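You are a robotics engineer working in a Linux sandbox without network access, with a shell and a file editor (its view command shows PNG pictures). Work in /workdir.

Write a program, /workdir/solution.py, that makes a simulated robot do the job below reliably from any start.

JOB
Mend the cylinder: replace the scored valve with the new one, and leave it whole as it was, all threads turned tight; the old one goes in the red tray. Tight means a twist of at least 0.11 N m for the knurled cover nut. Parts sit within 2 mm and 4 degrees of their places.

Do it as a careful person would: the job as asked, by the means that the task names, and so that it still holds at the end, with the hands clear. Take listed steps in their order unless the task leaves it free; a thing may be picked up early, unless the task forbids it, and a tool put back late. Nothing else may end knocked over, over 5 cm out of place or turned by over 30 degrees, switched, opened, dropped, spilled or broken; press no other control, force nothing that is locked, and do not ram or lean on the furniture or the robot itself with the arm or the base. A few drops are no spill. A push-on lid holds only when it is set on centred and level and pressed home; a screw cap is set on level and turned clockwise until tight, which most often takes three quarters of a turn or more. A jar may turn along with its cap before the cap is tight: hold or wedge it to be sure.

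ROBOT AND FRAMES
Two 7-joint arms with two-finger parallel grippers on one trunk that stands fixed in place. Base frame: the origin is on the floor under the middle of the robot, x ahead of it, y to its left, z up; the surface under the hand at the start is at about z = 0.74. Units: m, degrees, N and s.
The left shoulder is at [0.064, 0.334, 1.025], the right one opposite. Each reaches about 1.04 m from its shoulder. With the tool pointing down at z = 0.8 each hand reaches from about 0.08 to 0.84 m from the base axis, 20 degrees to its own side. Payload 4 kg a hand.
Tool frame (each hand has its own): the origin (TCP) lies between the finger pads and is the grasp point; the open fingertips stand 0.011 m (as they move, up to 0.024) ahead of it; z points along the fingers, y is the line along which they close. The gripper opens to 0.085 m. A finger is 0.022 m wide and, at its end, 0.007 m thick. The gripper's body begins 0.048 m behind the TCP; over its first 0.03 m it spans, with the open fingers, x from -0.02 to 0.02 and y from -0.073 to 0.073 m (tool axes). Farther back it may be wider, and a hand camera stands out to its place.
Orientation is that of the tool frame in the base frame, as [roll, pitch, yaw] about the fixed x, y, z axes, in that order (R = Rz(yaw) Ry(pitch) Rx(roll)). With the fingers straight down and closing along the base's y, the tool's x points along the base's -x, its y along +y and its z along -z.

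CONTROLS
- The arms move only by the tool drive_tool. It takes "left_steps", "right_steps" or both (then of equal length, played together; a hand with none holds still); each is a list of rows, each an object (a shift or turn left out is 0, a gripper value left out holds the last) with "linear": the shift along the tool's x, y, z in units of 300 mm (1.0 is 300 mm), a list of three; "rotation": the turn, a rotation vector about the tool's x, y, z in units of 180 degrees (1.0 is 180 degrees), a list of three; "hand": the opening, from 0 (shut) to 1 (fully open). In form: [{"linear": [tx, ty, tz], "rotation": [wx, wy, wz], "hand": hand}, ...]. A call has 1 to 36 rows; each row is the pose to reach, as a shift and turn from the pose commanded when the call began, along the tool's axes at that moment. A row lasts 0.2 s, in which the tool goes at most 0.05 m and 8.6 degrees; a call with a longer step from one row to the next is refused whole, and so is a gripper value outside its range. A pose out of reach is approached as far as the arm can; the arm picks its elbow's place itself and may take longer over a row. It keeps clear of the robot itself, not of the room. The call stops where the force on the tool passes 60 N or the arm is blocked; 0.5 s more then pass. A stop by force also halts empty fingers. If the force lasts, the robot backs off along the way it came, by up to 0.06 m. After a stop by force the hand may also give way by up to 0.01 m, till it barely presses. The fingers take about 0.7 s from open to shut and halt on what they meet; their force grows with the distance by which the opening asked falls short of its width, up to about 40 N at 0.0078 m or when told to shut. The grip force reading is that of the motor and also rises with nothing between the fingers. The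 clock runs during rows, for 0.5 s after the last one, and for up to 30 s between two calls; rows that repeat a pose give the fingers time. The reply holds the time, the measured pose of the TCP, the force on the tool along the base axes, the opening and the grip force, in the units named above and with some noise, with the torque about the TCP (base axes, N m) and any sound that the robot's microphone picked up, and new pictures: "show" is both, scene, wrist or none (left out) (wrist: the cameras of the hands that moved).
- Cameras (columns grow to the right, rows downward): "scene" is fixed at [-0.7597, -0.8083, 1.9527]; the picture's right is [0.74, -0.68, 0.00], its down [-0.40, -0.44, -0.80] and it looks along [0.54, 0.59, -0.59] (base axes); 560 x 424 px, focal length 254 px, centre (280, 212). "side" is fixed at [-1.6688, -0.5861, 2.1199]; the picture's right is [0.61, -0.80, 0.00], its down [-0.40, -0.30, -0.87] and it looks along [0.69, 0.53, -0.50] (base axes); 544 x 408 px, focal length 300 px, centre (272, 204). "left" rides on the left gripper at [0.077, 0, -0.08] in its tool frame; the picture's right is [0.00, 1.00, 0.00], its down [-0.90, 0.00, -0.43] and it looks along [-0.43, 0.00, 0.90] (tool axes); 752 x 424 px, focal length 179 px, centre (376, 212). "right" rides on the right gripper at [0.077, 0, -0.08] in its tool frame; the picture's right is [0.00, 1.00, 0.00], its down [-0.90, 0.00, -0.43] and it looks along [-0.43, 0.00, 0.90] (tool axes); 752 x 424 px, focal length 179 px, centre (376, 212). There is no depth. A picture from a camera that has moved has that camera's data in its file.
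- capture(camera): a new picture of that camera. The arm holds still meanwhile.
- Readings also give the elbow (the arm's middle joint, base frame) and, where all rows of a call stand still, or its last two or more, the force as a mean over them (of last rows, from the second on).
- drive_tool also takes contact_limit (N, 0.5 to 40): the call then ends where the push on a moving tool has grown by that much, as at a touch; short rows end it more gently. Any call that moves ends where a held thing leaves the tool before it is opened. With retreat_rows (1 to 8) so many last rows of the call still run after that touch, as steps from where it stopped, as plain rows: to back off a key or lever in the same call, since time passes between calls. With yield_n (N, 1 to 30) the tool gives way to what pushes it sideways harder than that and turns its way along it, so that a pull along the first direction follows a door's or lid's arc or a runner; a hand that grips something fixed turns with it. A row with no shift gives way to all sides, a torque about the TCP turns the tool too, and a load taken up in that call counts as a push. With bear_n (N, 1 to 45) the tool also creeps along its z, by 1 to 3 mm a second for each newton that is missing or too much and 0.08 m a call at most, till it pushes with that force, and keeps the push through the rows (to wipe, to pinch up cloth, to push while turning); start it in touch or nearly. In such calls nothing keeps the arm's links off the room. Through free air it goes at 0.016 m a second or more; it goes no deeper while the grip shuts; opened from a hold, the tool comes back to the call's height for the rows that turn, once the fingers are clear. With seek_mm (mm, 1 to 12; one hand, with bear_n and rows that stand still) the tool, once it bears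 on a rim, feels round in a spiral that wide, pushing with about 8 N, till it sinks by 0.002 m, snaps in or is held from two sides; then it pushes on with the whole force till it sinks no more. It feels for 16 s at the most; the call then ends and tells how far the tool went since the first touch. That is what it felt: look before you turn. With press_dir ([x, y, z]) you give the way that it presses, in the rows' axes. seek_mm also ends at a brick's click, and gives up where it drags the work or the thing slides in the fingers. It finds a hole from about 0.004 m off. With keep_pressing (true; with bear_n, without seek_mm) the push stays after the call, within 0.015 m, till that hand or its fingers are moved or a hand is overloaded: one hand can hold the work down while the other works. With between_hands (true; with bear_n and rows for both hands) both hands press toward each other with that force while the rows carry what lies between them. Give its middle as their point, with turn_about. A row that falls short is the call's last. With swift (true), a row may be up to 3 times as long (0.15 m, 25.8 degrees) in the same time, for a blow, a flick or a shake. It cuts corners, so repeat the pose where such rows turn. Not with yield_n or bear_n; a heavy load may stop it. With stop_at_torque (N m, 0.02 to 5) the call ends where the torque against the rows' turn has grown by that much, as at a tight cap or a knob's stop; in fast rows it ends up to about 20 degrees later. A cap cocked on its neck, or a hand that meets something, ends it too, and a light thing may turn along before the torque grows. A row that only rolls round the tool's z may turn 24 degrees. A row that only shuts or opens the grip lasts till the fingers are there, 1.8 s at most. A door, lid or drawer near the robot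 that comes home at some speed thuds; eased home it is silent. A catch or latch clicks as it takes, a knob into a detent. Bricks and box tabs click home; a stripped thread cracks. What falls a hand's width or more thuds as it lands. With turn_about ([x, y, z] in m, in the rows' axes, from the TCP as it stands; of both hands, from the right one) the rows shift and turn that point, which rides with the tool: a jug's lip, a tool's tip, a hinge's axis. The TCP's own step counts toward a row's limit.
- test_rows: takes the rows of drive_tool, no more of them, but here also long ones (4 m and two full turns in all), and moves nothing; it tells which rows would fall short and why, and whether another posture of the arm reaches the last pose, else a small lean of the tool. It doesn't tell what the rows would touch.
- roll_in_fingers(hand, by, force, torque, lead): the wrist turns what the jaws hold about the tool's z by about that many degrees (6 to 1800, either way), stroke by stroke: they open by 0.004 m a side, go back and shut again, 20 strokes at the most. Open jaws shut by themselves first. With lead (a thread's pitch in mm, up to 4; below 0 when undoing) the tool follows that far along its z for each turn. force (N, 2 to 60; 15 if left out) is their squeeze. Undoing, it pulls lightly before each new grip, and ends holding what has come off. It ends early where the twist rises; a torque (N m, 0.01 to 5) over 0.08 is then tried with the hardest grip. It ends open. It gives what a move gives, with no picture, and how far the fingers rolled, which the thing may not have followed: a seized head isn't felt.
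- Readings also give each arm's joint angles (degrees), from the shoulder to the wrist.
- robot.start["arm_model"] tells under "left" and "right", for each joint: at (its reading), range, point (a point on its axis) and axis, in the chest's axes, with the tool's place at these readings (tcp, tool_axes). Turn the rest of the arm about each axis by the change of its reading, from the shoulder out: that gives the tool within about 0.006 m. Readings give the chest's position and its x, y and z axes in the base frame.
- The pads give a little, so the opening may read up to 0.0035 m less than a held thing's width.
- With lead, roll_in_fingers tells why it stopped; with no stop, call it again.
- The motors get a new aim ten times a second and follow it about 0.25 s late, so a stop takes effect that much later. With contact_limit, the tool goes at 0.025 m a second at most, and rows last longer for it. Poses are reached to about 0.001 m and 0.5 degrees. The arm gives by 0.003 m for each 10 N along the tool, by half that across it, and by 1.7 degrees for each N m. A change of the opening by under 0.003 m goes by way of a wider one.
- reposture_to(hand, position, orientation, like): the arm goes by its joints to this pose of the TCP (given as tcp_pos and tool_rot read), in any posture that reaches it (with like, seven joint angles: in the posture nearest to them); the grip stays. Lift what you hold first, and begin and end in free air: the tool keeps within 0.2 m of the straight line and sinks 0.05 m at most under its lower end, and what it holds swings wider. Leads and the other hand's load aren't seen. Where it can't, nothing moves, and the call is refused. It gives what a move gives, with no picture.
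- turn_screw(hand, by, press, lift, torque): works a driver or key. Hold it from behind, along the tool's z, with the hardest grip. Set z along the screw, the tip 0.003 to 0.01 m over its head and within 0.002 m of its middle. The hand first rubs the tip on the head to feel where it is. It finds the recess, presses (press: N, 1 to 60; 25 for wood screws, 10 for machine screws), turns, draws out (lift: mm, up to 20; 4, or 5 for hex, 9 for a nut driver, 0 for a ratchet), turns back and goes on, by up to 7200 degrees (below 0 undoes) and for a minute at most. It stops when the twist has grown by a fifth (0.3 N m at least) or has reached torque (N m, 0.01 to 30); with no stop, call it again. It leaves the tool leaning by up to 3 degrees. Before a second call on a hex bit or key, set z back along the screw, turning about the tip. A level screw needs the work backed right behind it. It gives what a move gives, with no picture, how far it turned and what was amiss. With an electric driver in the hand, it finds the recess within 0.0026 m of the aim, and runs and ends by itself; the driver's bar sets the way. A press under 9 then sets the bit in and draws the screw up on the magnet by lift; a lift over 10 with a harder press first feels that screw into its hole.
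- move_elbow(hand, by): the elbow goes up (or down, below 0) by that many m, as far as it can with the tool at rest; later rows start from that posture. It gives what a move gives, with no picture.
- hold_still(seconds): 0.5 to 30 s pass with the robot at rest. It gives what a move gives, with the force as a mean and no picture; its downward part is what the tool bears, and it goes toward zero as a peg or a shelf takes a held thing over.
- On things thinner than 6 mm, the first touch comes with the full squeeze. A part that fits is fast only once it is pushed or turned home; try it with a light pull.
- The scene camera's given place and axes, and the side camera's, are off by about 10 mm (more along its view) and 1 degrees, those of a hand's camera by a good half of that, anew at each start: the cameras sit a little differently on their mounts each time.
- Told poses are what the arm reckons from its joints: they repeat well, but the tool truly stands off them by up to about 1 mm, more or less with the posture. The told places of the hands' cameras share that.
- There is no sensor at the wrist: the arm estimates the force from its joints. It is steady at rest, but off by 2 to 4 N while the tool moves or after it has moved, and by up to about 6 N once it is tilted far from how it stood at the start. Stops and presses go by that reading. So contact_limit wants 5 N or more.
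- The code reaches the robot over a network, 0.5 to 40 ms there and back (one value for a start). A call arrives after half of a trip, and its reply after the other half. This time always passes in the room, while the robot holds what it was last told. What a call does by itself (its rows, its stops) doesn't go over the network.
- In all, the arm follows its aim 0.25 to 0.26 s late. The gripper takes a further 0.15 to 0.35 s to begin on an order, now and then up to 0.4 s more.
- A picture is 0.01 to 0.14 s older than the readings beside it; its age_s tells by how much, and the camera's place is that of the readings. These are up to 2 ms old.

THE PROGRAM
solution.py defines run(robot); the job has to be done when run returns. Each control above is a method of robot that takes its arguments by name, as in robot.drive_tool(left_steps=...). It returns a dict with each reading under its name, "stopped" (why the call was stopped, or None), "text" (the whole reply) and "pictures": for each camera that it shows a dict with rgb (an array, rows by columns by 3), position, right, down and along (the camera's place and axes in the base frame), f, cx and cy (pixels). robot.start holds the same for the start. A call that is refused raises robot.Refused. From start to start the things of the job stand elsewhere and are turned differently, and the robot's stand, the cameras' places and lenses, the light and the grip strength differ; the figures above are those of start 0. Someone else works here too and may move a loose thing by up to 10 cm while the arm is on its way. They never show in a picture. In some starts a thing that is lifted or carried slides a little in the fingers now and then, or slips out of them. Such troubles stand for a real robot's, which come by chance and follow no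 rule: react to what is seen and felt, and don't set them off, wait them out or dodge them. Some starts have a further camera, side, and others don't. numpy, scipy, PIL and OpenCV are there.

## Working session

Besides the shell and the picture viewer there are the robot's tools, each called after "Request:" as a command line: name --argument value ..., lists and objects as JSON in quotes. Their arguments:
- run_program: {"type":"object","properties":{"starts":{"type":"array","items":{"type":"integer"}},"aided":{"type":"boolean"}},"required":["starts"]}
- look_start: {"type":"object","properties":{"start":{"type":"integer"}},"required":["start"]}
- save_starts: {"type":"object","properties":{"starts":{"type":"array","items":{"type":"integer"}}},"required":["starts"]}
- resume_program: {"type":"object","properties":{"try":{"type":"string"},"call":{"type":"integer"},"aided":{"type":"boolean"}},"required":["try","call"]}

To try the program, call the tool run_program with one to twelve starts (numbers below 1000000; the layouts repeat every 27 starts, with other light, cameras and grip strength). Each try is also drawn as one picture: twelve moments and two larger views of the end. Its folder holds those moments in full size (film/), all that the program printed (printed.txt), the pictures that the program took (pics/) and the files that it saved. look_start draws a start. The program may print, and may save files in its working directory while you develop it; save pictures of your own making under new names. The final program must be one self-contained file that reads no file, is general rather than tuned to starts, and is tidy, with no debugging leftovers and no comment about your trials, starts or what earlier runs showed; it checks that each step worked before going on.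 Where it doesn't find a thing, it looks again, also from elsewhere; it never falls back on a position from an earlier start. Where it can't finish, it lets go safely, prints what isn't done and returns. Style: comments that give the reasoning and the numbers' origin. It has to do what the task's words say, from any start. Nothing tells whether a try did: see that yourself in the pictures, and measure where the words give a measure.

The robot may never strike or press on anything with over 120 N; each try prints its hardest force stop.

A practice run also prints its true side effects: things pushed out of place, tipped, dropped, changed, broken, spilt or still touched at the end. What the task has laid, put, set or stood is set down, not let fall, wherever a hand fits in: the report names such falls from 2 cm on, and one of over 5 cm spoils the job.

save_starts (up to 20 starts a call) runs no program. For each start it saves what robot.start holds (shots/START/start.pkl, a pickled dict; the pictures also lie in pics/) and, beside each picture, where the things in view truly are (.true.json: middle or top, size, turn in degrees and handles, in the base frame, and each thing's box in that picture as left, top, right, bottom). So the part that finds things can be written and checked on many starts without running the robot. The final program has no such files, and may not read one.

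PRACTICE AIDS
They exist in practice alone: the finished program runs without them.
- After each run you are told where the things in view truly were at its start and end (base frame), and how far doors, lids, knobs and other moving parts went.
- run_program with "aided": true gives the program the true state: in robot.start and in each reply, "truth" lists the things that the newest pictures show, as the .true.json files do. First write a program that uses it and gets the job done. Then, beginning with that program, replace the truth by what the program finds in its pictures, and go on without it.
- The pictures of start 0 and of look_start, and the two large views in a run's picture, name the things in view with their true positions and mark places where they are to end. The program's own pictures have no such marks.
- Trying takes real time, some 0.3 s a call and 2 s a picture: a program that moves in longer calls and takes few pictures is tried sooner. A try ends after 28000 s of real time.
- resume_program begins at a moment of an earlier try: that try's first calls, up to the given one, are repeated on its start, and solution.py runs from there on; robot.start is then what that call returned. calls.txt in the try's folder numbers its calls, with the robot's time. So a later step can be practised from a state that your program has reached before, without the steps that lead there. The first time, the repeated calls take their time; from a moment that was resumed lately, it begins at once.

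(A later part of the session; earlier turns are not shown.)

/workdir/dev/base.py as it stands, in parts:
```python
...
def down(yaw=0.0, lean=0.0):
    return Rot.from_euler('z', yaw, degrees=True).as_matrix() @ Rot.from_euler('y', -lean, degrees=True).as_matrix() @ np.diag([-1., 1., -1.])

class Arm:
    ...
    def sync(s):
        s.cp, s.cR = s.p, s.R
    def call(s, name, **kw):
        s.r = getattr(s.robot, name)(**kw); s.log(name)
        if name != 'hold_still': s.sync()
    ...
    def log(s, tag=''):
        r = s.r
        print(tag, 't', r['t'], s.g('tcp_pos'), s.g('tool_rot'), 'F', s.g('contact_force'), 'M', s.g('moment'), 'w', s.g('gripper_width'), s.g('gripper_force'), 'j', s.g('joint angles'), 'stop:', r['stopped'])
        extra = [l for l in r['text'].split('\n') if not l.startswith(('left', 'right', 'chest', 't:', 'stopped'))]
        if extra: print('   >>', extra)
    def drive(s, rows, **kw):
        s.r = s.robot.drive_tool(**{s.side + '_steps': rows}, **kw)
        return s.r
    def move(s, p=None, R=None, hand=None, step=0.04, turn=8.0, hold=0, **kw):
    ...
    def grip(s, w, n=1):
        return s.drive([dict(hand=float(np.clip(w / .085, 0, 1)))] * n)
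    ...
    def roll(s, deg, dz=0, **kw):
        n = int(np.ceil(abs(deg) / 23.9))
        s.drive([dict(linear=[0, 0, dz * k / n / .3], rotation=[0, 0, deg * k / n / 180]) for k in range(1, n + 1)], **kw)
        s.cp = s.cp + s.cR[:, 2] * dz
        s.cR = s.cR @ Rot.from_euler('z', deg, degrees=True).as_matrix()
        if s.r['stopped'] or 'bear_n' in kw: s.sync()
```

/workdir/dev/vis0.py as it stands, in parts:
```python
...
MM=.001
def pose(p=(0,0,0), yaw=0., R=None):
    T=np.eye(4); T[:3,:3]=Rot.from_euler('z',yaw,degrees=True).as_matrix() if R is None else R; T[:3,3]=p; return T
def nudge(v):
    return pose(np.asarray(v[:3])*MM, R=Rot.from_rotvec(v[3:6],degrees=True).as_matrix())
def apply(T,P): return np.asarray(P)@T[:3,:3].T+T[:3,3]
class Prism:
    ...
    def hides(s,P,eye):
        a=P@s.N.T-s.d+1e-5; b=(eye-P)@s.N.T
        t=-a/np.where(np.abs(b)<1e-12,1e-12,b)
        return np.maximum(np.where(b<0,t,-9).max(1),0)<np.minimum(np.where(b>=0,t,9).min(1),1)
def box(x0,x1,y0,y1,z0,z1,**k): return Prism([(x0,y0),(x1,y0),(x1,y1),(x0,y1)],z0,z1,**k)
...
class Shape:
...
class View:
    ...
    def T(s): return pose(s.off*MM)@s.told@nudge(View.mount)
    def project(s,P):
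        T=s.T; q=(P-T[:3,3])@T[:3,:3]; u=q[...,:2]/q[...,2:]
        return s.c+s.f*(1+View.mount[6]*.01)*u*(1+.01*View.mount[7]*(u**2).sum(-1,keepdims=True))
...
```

```bash
cd /workdir; cat > dev/t4.py <<'EOF'
exec(open('dev/vis0.py').read())
def dots(v,P,rad,R=7):
    # grey blob near the projection
    im=v.rgb.astype(np.float32); out=[]
    for p,r,kind in zip(P,rad,[0]*4+[1]*4):
        u=v.project(p); s=r*MM*v.f/np.linalg.norm(p-v.T[:3,3])/1.41
        c=(im[...,2]-im[...,0]*.85)/(cv2.GaussianBlur(im[...,0],(0,0),3)+5) if kind==0 else im[...,2]/255
        L=cv2.GaussianBlur(c,(0,0),s*.8)-cv2.GaussianBlur(c,(0,0),s*1.3)
        w=cv2.getRectSubPix(L,(2*R+1,2*R+1),tuple(u.round())); w=cv2.resize(w,None,fx=15,fy=15,interpolation=cv2.INTER_LANCZOS4)
        k=np.array(np.unravel_index(w.argmax(),w.shape))[::-1]; out.append((u.round()+(k-7)/15-R,w.max()))
    return out
S=np.array([(sx,sy,1) for sx in(-1,1) for sy in (-1,1)])
body=Shape([box(-58,58,-48,48,9,110)])
for run in ('008_start27','008_start0'):
    V=[View(f'runs/{run}/cal{y}.pkl') for y in range(0,360,60)]+[View(f'runs/{run}/at0.pkl')]
    if run.endswith('start0'): V+=[View(f'runs/003_start0/cyl{y}.pkl') for y in (1,2,3)]+[View('runs/004_start0/n2.pkl')]
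    View.mount=np.zeros(8); T0=pose([.55,-.47,.74],-90)
    x=np.r_[np.zeros(11),41.5,33.5,111.5,65,55,10]
    def pts(x): return apply(T0@nudge([x[8],x[9],0,0,0,x[10]]),np.vstack([S*x[11:14],S*x[14:17]])*MM)
    for R in (9,6,3):
        obs=[]
        for v in V:
            P=pts(x)
            for i,(u,q) in enumerate(dots(v,P,[3]*4+[4.5]*4,R)):
                if q>.02 and (i<4 or not body.solids[0].hides(apply(np.linalg.inv(T0),P[i:i+1]),apply(np.linalg.inv(T0),v.T[:3,3]))[0]) and (u[1]<250 or v.d['w']>.08): obs.append((v,i,u))
        def res(x):
            View.mount=x[:8]; P=pts(x)
            return np.concatenate([v.project(P[i])-u for v,i,u in obs]+[x[:8]*[.05,.05,.05,.3,.3,.3,.05,100],[(x[13]-111.5)*10]])
        r=least_squares(res,x,loss='cauchy',f_scale=R/5); x=r.x; res(x)
    print(run,x.round(2),np.median(np.abs(r.fun)).round(2)); 
    for v in V: print([(i,*np.round(e,1).tolist()) for (w,i,u),e in zip(obs,r.fun[:2*len(obs)].reshape(-1,2)) if w is v])
    pickle.dump((View.mount,T0@nudge([x[8],x[9],0,0,0,x[10]])),open(f'dev/cal_{run}.pkl','wb'))
EOF
python3 dev/t4.py
```

```text
008_start27 [ 1.430e+00  1.270e+00 -2.640e+00  8.700e-01 -0.000e+00 -7.500e-01
 -1.530e+00  0.000e+00 -6.900e-01 -7.100e-01  9.000e-02  4.134e+01
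  3.335e+01  1.115e+02  6.438e+01  4.821e+01  1.336e+01] 0.13
[(0, 0.3, 0.0), (1, 0.1, -0.1), (2, 0.6, 0.0), (3, 0.3, 0.0), (4, 0.3, -0.2), (6, 0.1, -0.5)]
[(0, 0.1, 0.0), (1, 0.0, 0.1), (2, 0.0, 0.1), (3, -0.1, 0.2), (6, -0.2, -0.4), (7, -0.5, -0.1)]
[(0, -0.2, -0.6), (1, -0.0, -0.2), (2, -0.3, -0.0), (3, -0.0, -0.2), (6, 0.2, 0.0), (7, 0.7, -0.1)]
[(0, -0.1, -0.1), (1, -0.2, -0.1), (2, -0.3, -0.2), (3, 0.0, 0.2), (5, 0.1, 0.2), (7, -0.2, 0.2)]
[(0, 0.2, -0.1), (1, 0.2, -0.1), (2, 0.0, -0.0), (3, 0.4, 0.3), (4, 0.0, 0.2), (5, -0.0, 0.3)]
[(0, -0.1, -0.0), (1, -0.1, 0.0), (2, -0.4, 0.1), (3, -0.2, 0.4), (4, -0.2, 0.1), (5, -0.4, -0.0)]
[(2, -0.1, -0.5), (3, 0.0, 0.6)]
008_start0 [ 4.470e+00 -5.950e+00  4.800e+00 -3.600e-01 -1.100e-01  4.000e-02
 -2.000e-02  0.000e+00 -1.360e+00  6.300e-01  2.500e-01  4.155e+01
  3.358e+01  1.115e+02  6.377e+01  4.779e+01  1.440e+01] 0.19
[(0, 0.3, 0.5), (1, -0.1, 0.2), (2, -0.2, 0.6), (3, -0.0, 0.2), (4, 0.1, -0.0), (6, -0.1, -0.3)]
[(0, 0.2, 0.1), (1, -0.0, 0.0), (2, -0.0, 0.0), (3, -0.1, 0.3), (6, 0.1, 0.2), (7, 0.4, 0.1)]
[(0, 0.2, -0.2), (1, 0.3, -0.3), (2, 0.2, 0.0), (3, -0.0, -0.2), (6, 0.6, 0.1), (7, 0.6, 0.1)]
[(0, 0.1, -0.6), (1, -0.2, -0.4), (2, 0.1, -0.4), (3, 0.2, -0.4), (5, 0.3, 0.1), (7, 0.1, 0.2)]
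[(0, 0.0, -0.1), (1, -0.1, -0.2), (2, 0.0, -0.4), (3, 0.0, -0.4), (4, 0.0, -0.0), (5, -0.2, 0.2)]
[(0, -0.4, 0.2), (1, -0.6, -0.0), (2, 0.3, -0.2), (3, 0.1, -0.1), (4, -0.2, -0.0), (5, -0.8, -0.1)]
[(2, -0.3, 0.4), (3, 1.9, 2.9)]
[(0, -0.4, 0.6), (1, -0.3, 0.7), (2, -0.7, 0.5), (3, -0.5, 0.6), (4, -0.3, 0.6), (6, -0.4, -0.0)]
[(0, 0.1, 0.3), (1, 0.1, 0.3), (2, -0.1, 0.1), (3, -0.1, 0.1), (4, 0.3, -0.2), (6, -0.2, -0.8)]
[(0, 0.5, -1.2), (1, 0.2, -0.1), (2, -0.1, -0.6), (3, 0.1, -0.2)]
[(0, -0.0, 0.1), (2, -0.0, -0.0), (4, 0.1, 0.0), (6, -0.2, -0.6)]
```

```bash
cd /workdir; cat > dev/t5.py <<'EOF'
exec(open('dev/vis0.py').read())
run='008_start0'; View.mount,T=pickle.load(open(f'dev/cal_{run}.pkl','rb'))
def plan(v,T,z,half,res):
    g=np.arange(-half,half,res)+res/2; X,Y=np.meshgrid(g,-g)
    uv=v.project(apply(T,np.dstack([X,Y,X*0+z])*MM)).astype(np.float32)
    im=cv2.remap(np.ascontiguousarray(v.rgb[...,::-1]),uv[...,0],uv[...,1],cv2.INTER_CUBIC); im=(255*(im/255.)**.6).astype(np.uint8)
    st=10 if half>40 else 5
    for a in range(-half,half+1,st):
        for b in range(-half,half+1,st): cv2.drawMarker(im,(int((a+half)/res),int((half-b)/res)),(255,255,0) if a and b else (0,0,255),0,5,1)
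    return im
V=lambda n,r=run:View(f'runs/{r}/{n}.pkl')
Tv=pose([.555-.0012,-.319+.0006,.74],-166)
ims=[plan(V('in180b'),T,94,50,1/6),plan(V('in90b'),T,92,30,.1),plan(V('in270b'),T,72,50,1/6),plan(V('v2','003_start0'),Tv,20,30,.1),plan(V('v5','003_start0'),Tv,20,30,.1),plan(V('cal240'),T,8,100,1/3),plan(V('cov2'),pose([0,0,.0305])@T,100,50,1/6),plan(V('cov3'),pose([.379,-.2795,.74],-90),6,50,1/6),plan(V('put1'),pose([.3595,-.5395,.74],-90),12,30,.1)]
cv2.imwrite('pics/a.png',np.vstack([np.hstack(ims[i:i+3]) for i in (0,3,6)]))
EOF
python3 dev/t5.py
```

```text
(no output)
```

View /workdir/pics/a.png

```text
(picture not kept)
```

```bash
cd /workdir; tail -5 runs/007_start0/calls.txt; cat > dev/e3.py <<'EOF'
def run(robot):
    a = Arm(robot)
    def T():
        for t in robot.capture(camera='right')['truth']:
            if 'nut' in t['name'] and np.hypot(t['centre'][0]-.517, t['centre'][1]+.428)<.01: return t['centre'], t['yaw']
    for tq in (.09, .12, .15, .2, .25, .3, .5):
        r = robot.roll_in_fingers(hand='right', by=720, force=15, lead=1.0, torque=tq)
        print(tq, r['t'], r['text'].split('chest axes')[1].split('\n')[1:], r['right_tcp_pos'], T())
EOF
cat dev/base.py dev/e3.py > solution.py
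```

```text
37 243.4 s drive_tool
38 307.9 s roll_in_fingers
39 307.9 s capture
40 336.2 s roll_in_fingers
41 336.3 s capture
```

Request:
resume_program --try "007_start0" --call 39 --aided true

```text
start 0: the program ran to its end; ended at 507 s after 14 calls; force stops 0; side effects: none; picture: runs/009_start0/film.png
truly, at the start (base frame, m): new valve middle [0.555, -0.319, 0.75], turned -166.0 degrees; steam chest cover middle [0.55, -0.47, 0.847], turned -90.0 degrees; knurled cover nut middle [0.517, -0.428, 0.846], turned -90.0 degrees; knurled cover nut middle [0.584, -0.428, 0.846], turned -90.0 degrees; knurled cover nut middle [0.517, -0.511, 0.846], turned -90.0 degrees; knurled cover nut middle [0.584, -0.511, 0.846], turned -90.0 degrees; worn tray top [0.521, -0.608, 0.744], turned 180.0 degrees; red tray middle [0.521, -0.608, 0.751], turned 180.0 degrees; ashpan middle [0.531, -0.104, 0.766], turned -90.0 degrees
truly, at the end (base frame, m): new valve middle [0.555, -0.319, 0.75], turned -166.0 degrees; steam chest cover middle [0.55, -0.47, 0.847], turned -90.0 degrees; knurled cover nut middle [0.517, -0.428, 0.846], turned -116.0 degrees; knurled cover nut middle [0.584, -0.428, 0.846], turned -90.0 degrees; knurled cover nut middle [0.517, -0.511, 0.846], turned -90.0 degrees; knurled cover nut middle [0.584, -0.511, 0.846], turned -90.0 degrees; worn tray top [0.521, -0.608, 0.744], turned 180.0 degrees; red tray middle [0.521, -0.608, 0.751], turned 180.0 degrees; steam chest leaflet middle [0.824, -0.522, 0.873], turned -105.0 degrees; ashpan middle [0.531, -0.104, 0.766], turned -90.0 degrees; copper fire ring middle [0.683, -0.1, 0.752], turned -90.0 degrees
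0.09 336.4 ['fingers rolled: 237.0', 'strokes: 4', 'stopped: the twist at the wrist rose to the torque asked for'] [0.5166, -0.4282, 0.8645] ([0.517, -0.428, 0.846], -87.0)
0.12 347.9 ['fingers rolled: 2.0', 'strokes: 2', 'stopped: the twist at the wrist rose to the torque asked for'] [0.5166, -0.428, 0.8645] ([0.517, -0.428, 0.846], -90.0)
0.15 360.1 ['fingers rolled: 2.0', 'strokes: 2', 'stopped: the twist at the wrist rose to the torque asked for'] [0.5164, -0.4283, 0.8643] ([0.517, -0.428, 0.846], -98.0)
0.2 372.5 ['fingers rolled: 2.0', 'strokes: 2', 'stopped: the twist at the wrist rose to the torque asked for'] [0.5163, -0.4283, 0.8643] ([0.517, -0.428, 0.846], -103.0)
0.25 384.4 ['fingers rolled: 2.0', 'strokes: 2', 'stopped: the twist at the wrist rose to the torque asked for'] [0.5163, -0.4283, 0.8644] ([0.517, -0.428, 0.846], -108.0)
0.3 446.5 ['fingers rolled: 450.0', 'strokes: 8'] [0.516, -0.4279, 0.8643] ([0.517, -0.428, 0.846], -114.0)
0.5 507.3 ['fingers rolled: 530.0', 'strokes: 6'] [0.5169, -0.4285, 0.8644] ([0.517, -0.428, 0.846], -116.0)
```

```bash
cd /workdir; cat > dev/e5.py <<'EOF'
import builtins, traceback
LOG = open('log.txt', 'w')
def print(*a): builtins.print(*a, file=LOG, flush=True)
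def wrap(a): return (a + 180) % 360 - 180
def yaw_of(R): return np.degrees(np.arctan2(-R[1,0], -R[0,0]))
def run(robot):
    try: job(robot)
    except Exception: builtins.print(traceback.format_exc()[-400:])
def job(robot):
    a = Arm(robot); L = Arm(robot, 'left')
    W = {}
    def note(tr):
        for t in tr or []:
            if 'nut' not in t['name']: W[t['name']] = t
    note(robot.start['truth'])
    cnt = [0]
    def snap(name, what=None):
        cnt[0] += 1
        r = robot.capture(camera='right'); a.r = r
        pickle.dump(dict(pic=r['pictures']['right'], p=a.p, R=a.R, truth=r['truth'], w=a.g('gripper_width')), open(f'{cnt[0]:03d}_{name}.pkl', 'wb'))
        note(r['truth'])
        return near(what, 'snap ' + name) if what else None
    def near(what, tag):
        c = [t for t in a.r.get('truth') or [] if what in t['name']]
        if not c: print('  N', tag, 'unseen'); return None
        t = min(c, key=lambda t: np.linalg.norm(t['centre'] - a.p))
        print('  N', tag, a.r['t'], what, t['centre'], t['yaw'], t['tilt'], 'rel', ((t['centre'] - a.p) @ a.R * 1000).round(1), round(wrap(t['yaw'] - yaw_of(a.R))), 'w', a.g('gripper_width'), a.g('gripper_force'), a.r['stopped'], a.r.get('sound'))
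        return t
    def exact(p, yaw):
        a.move(p, down(yaw), hold=2)
        for k in range(2):
            e = a.p - p; print('  err', (e * 1000).round(1))
            a.sync()
            if np.linalg.norm(e) < .0005: break
            a.move(p, down(yaw), hold=2)
    def travel(p, yaw, what=None, hand=None):
        def chk(tag):
            if what: near(what, tag)
            if a.r['stopped']: a.log(tag)
            if what and (a.r['stopped'] or a.g('gripper_width') < .008):
                snap('lost', what); a.call('hold_still', seconds=2); a.move([*a.cp[:2], .95], hand=.085); snap('lost', what); raise RuntimeError('lost ' + what)
        if a.cp[2] < .893: a.move([*a.cp[:2], .897]); chk('up')
        j = a.g('joint angles')[6]; d = wrap(j + yaw - yaw_of(a.cR)) - j
        if abs(d) > 10:
            a.roll(-d); chk('roll'); t0 = a.r['t']; e0 = a.g('elbow')
            if abs(a.g('joint angles')[2]) > 35:
                a.r = robot.move_elbow(hand='right', by=.3); a.log(f'elbow {t0} {e0} {a.g("elbow")}'); chk('elbow')
        a.move([*p[:2], max(p[2], .897)], down(yaw), hand=hand); chk('over')
        exact(np.array(p), yaw); chk('there')
    def bear(n=5):
        a.drive([{}] * 8, bear_n=n); a.log('bear'); a.sync()
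    L.move([.40, .25, 1.10], down(0)); L.log('left')
    C = np.array(W['steam chest cover']['centre'][:2])
    travel([*C, 1.04], 180)
    for i, d in enumerate([(-.02, .12), (-.02, -.12), (-.14, 0)]):
        a.move([*(C + d), 1.04], hold=2); snap(f'survey{i}')
    for i, (y, d, z) in enumerate([(180, (0, 0), .96), (270, (0, 0), .89), (270, (.05, 0.02), .90), (180, (0, 0), .89), (90, (0, 0), .89), (90, (-.05, -0.02), .90), (20, (0, 0), .89)]):
        travel([*(C + d), z], y); snap(f'cal{i}')
    travel([*C, .91], 180)
    for i, t in enumerate((-20, 20)):
        a.move([*C, .91], down(180) @ Rot.from_euler('x', t, degrees=True).as_matrix(), hold=3); a.log('tilt'); snap(f'tilt{i}')
    a.move([*C, .91], down(180), hand=0.003); exact(np.array([*(C + [0, .032]), .872]), 180); snap('shut'); bear(); a.call('hold_still', seconds=.5)
    obst = [(np.array(t['centre'][:2]), np.hypot(*t['size'][:2]) / 2) for n, t in W.items() if 'centre' in t and 'leaflet' not in n] + [(C, .1)]
    def spot(r):
        g = np.array([(x, y) for x in np.arange(.36, C[0] + .03, .01) for y in np.arange(-.75, -.25, .01)])
        g = g[np.min([np.linalg.norm(g - c, axis=1) - q for c, q in obst], 0) > r]
        p = g[np.linalg.norm(g - C, axis=1).argmin()]; obst.append((p, r - .03)); return p
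    def away(p): return np.degrees(np.arctan2(*(C - p)[::-1]))
    studs = [C + [.0335 * sx, .0415 * sy] for sx, sy in [(-1, 1), (1, -1), (1, 1), (-1, -1)]]
    cs = spot(.09); spots = [spot(.045) for s in studs]
    def tyaw(p): return min((90, 180, 270), key=lambda y: abs(wrap(y - away(p))))
    for i, nut in enumerate(studs):
        travel([*nut, .885], 60, hand=.028); snap(f'pre{i}')
        a.move([*nut, .8655], down(60), step=.005, contact_limit=10); a.log()
        for k in range(7):
            a.grip(.010 if k else 0); a.roll(-270, -.00075); a.grip(.025); a.roll(270)
        for k in range(6):
            a.call('roll_in_fingers', hand='right', by=-1800, force=25, lead=-1.0)
            if a.r['stopped']: break
        snap(f'off{i}', 'nut')
        travel([*spots[i], .773], tyaw(spots[i]), 'nut'); snap(f'held{i}', 'nut'); bear(); near('nut', 'down')
        a.grip(.04); a.move([*spots[i], .79], hold=2); snap(f'put{i}', 'nut')
    travel([*C, .895], 180, hand=.04); snap('cov0')
    a.move([*C, .865], step=.005, contact_limit=10); a.grip(0); snap('cov1', 'chest cover')
    a.move([*C, .897], step=.004, contact_limit=15); snap('cov2', 'chest cover')
    travel([*cs, .778], tyaw(cs), 'chest cover'); snap('cov3', 'chest cover'); bear()
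    a.grip(.06); a.move([*cs, .81], hold=2); snap('cov4', 'chest cover')
    travel([*(C + [0, .05]), .88], 90, hand=.085); snap('in0', 'scored')
    travel([*(C + [0, -.002]), .88], 90, hand=.03); snap('in1', 'scored')
    a.move([*(C + [0, -.002]), .844], step=.005, contact_limit=10); a.log(); a.grip(0); a.log(); snap('old0', 'scored')
    a.move([*(C + [0, -.002]), .897], step=.004, contact_limit=15); a.log(); snap('old1', 'scored')
    tr = np.array(W['red tray']['centre'][:2]); travel([*tr, .897], tyaw(tr), 'scored'); snap('tray0', 'red tray')
    tr = np.array(W['red tray']['centre'][:2]); travel([*tr, .785], tyaw(tr), 'scored'); snap('old2', 'scored'); bear()
    a.grip(.04); a.move([*tr, .82], hold=2); snap('tray1', 'scored')
    travel([*(C + [0, .05]), .88], 90, hand=.085); snap('empty')
    for k in range(2):
        v = W['new valve']; p = np.array(v['centre'][:2]); u = np.array([np.cos(np.radians(v['yaw'])), np.sin(np.radians(v['yaw']))])
        flip = int(abs(wrap(v['yaw'] - away(p))) > 90); y = v['yaw'] + 180 * flip; p = p - .0035 * u
        travel([*p, (.88, .80)[k]], y, hand=.04); snap(f'new{k}', 'new valve')
    a.move([*p, .772], step=.005, contact_limit=10); a.log(); a.grip(0); snap('new2', 'new valve')
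    q = C + [0, -.002]; travel([*q, .872], -90 + 180 * flip, 'new valve'); t = snap('new3', 'new valve')
    if t: q = q + C + [0, -.0055] - t['centre'][:2]; exact(np.array([*q, .872]), -90 + 180 * flip + wrap(-90 - t['yaw']))
    a.move([*q, .848], step=.003, contact_limit=8); a.log(); bear(); snap('new4', 'new valve'); a.grip(.03); a.move([*q, .88], step=.01, hold=2); snap('new5', 'new valve')
    travel([*(C + [0, .05]), .88], 90, hand=.085); snap('new6', 'new valve')
    for k in range(2):
        v = W['steam chest cover']; p = np.array(v['centre'][:2]); y = min((v['yaw'] + 90, v['yaw'] - 90), key=lambda y: abs(wrap(y - tyaw(cs))))
        travel([*p, (.88, .81)[k]], y, hand=.045); snap(f'cov{5+k}', 'chest cover')
    a.move([*p, .771], step=.005, contact_limit=10); a.grip(0); snap('cov7', 'chest cover')
    travel([*C, .888], 180, 'chest cover'); t = snap('cov8', 'chest cover'); q = C
    if t: q = 2 * C - t['centre'][:2]; exact(np.array([*q, .888]), 180)
    a.move([*q, .868], step=.003, contact_limit=8); a.log(); bear(8)
    if a.p[2] > .872: a.drive([{}] * 8, bear_n=10, seek_mm=3); a.log('seek'); a.sync()
    snap('cov9', 'chest cover'); a.grip(.04)
    for i, nut in enumerate(studs):
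        p = spots[i]
        travel([*p, .79], tyaw(p), hand=.04); p = np.array(snap(f'get{i}', 'nut')['centre'][:2])
        exact(np.array([*p, .785]), tyaw(spots[i])); a.move([*p, .7655], step=.005, contact_limit=10); a.grip(0); snap(f'got{i}', 'nut')
        travel([*nut, .892], 270, 'nut'); t = snap(f'hover{i}', 'nut')
        q = nut + (a.p[:2] - t['centre'][:2] if t else 0); exact(np.array([*q, .882]), 270); snap(f'low{i}', 'nut')
        bear()
        if a.p[2] > .874: a.drive([{}] * 8, bear_n=8, seek_mm=3); a.log('seek'); a.sync()
        snap(f'on{i}', 'nut')
        for k in range(8):
            a.roll(240, .00067, stop_at_torque=.15); a.log('fw'); a.grip(.025)
            if k == 0: a.move(a.p + [0, 0, .0005])
            a.roll(-240)
            if k < 7: a.grip(.011)
        snap(f'most{i}', 'nut')
        for k in range(3):
            a.call('roll_in_fingers', hand='right', by=1800, force=15, lead=1.0, torque=.17)
            if a.r['stopped']: break
        a.move([*a.cp[:2], .89], hold=2); snap(f'tight{i}', 'nut')
    travel([*C, .96], 180, hand=.085); snap('end')
EOF
cat dev/base.py dev/e5.py > solution.py; df -h . | tail -1
```

```text
/dev/vda        252G  1.8G   80G   3% /
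```

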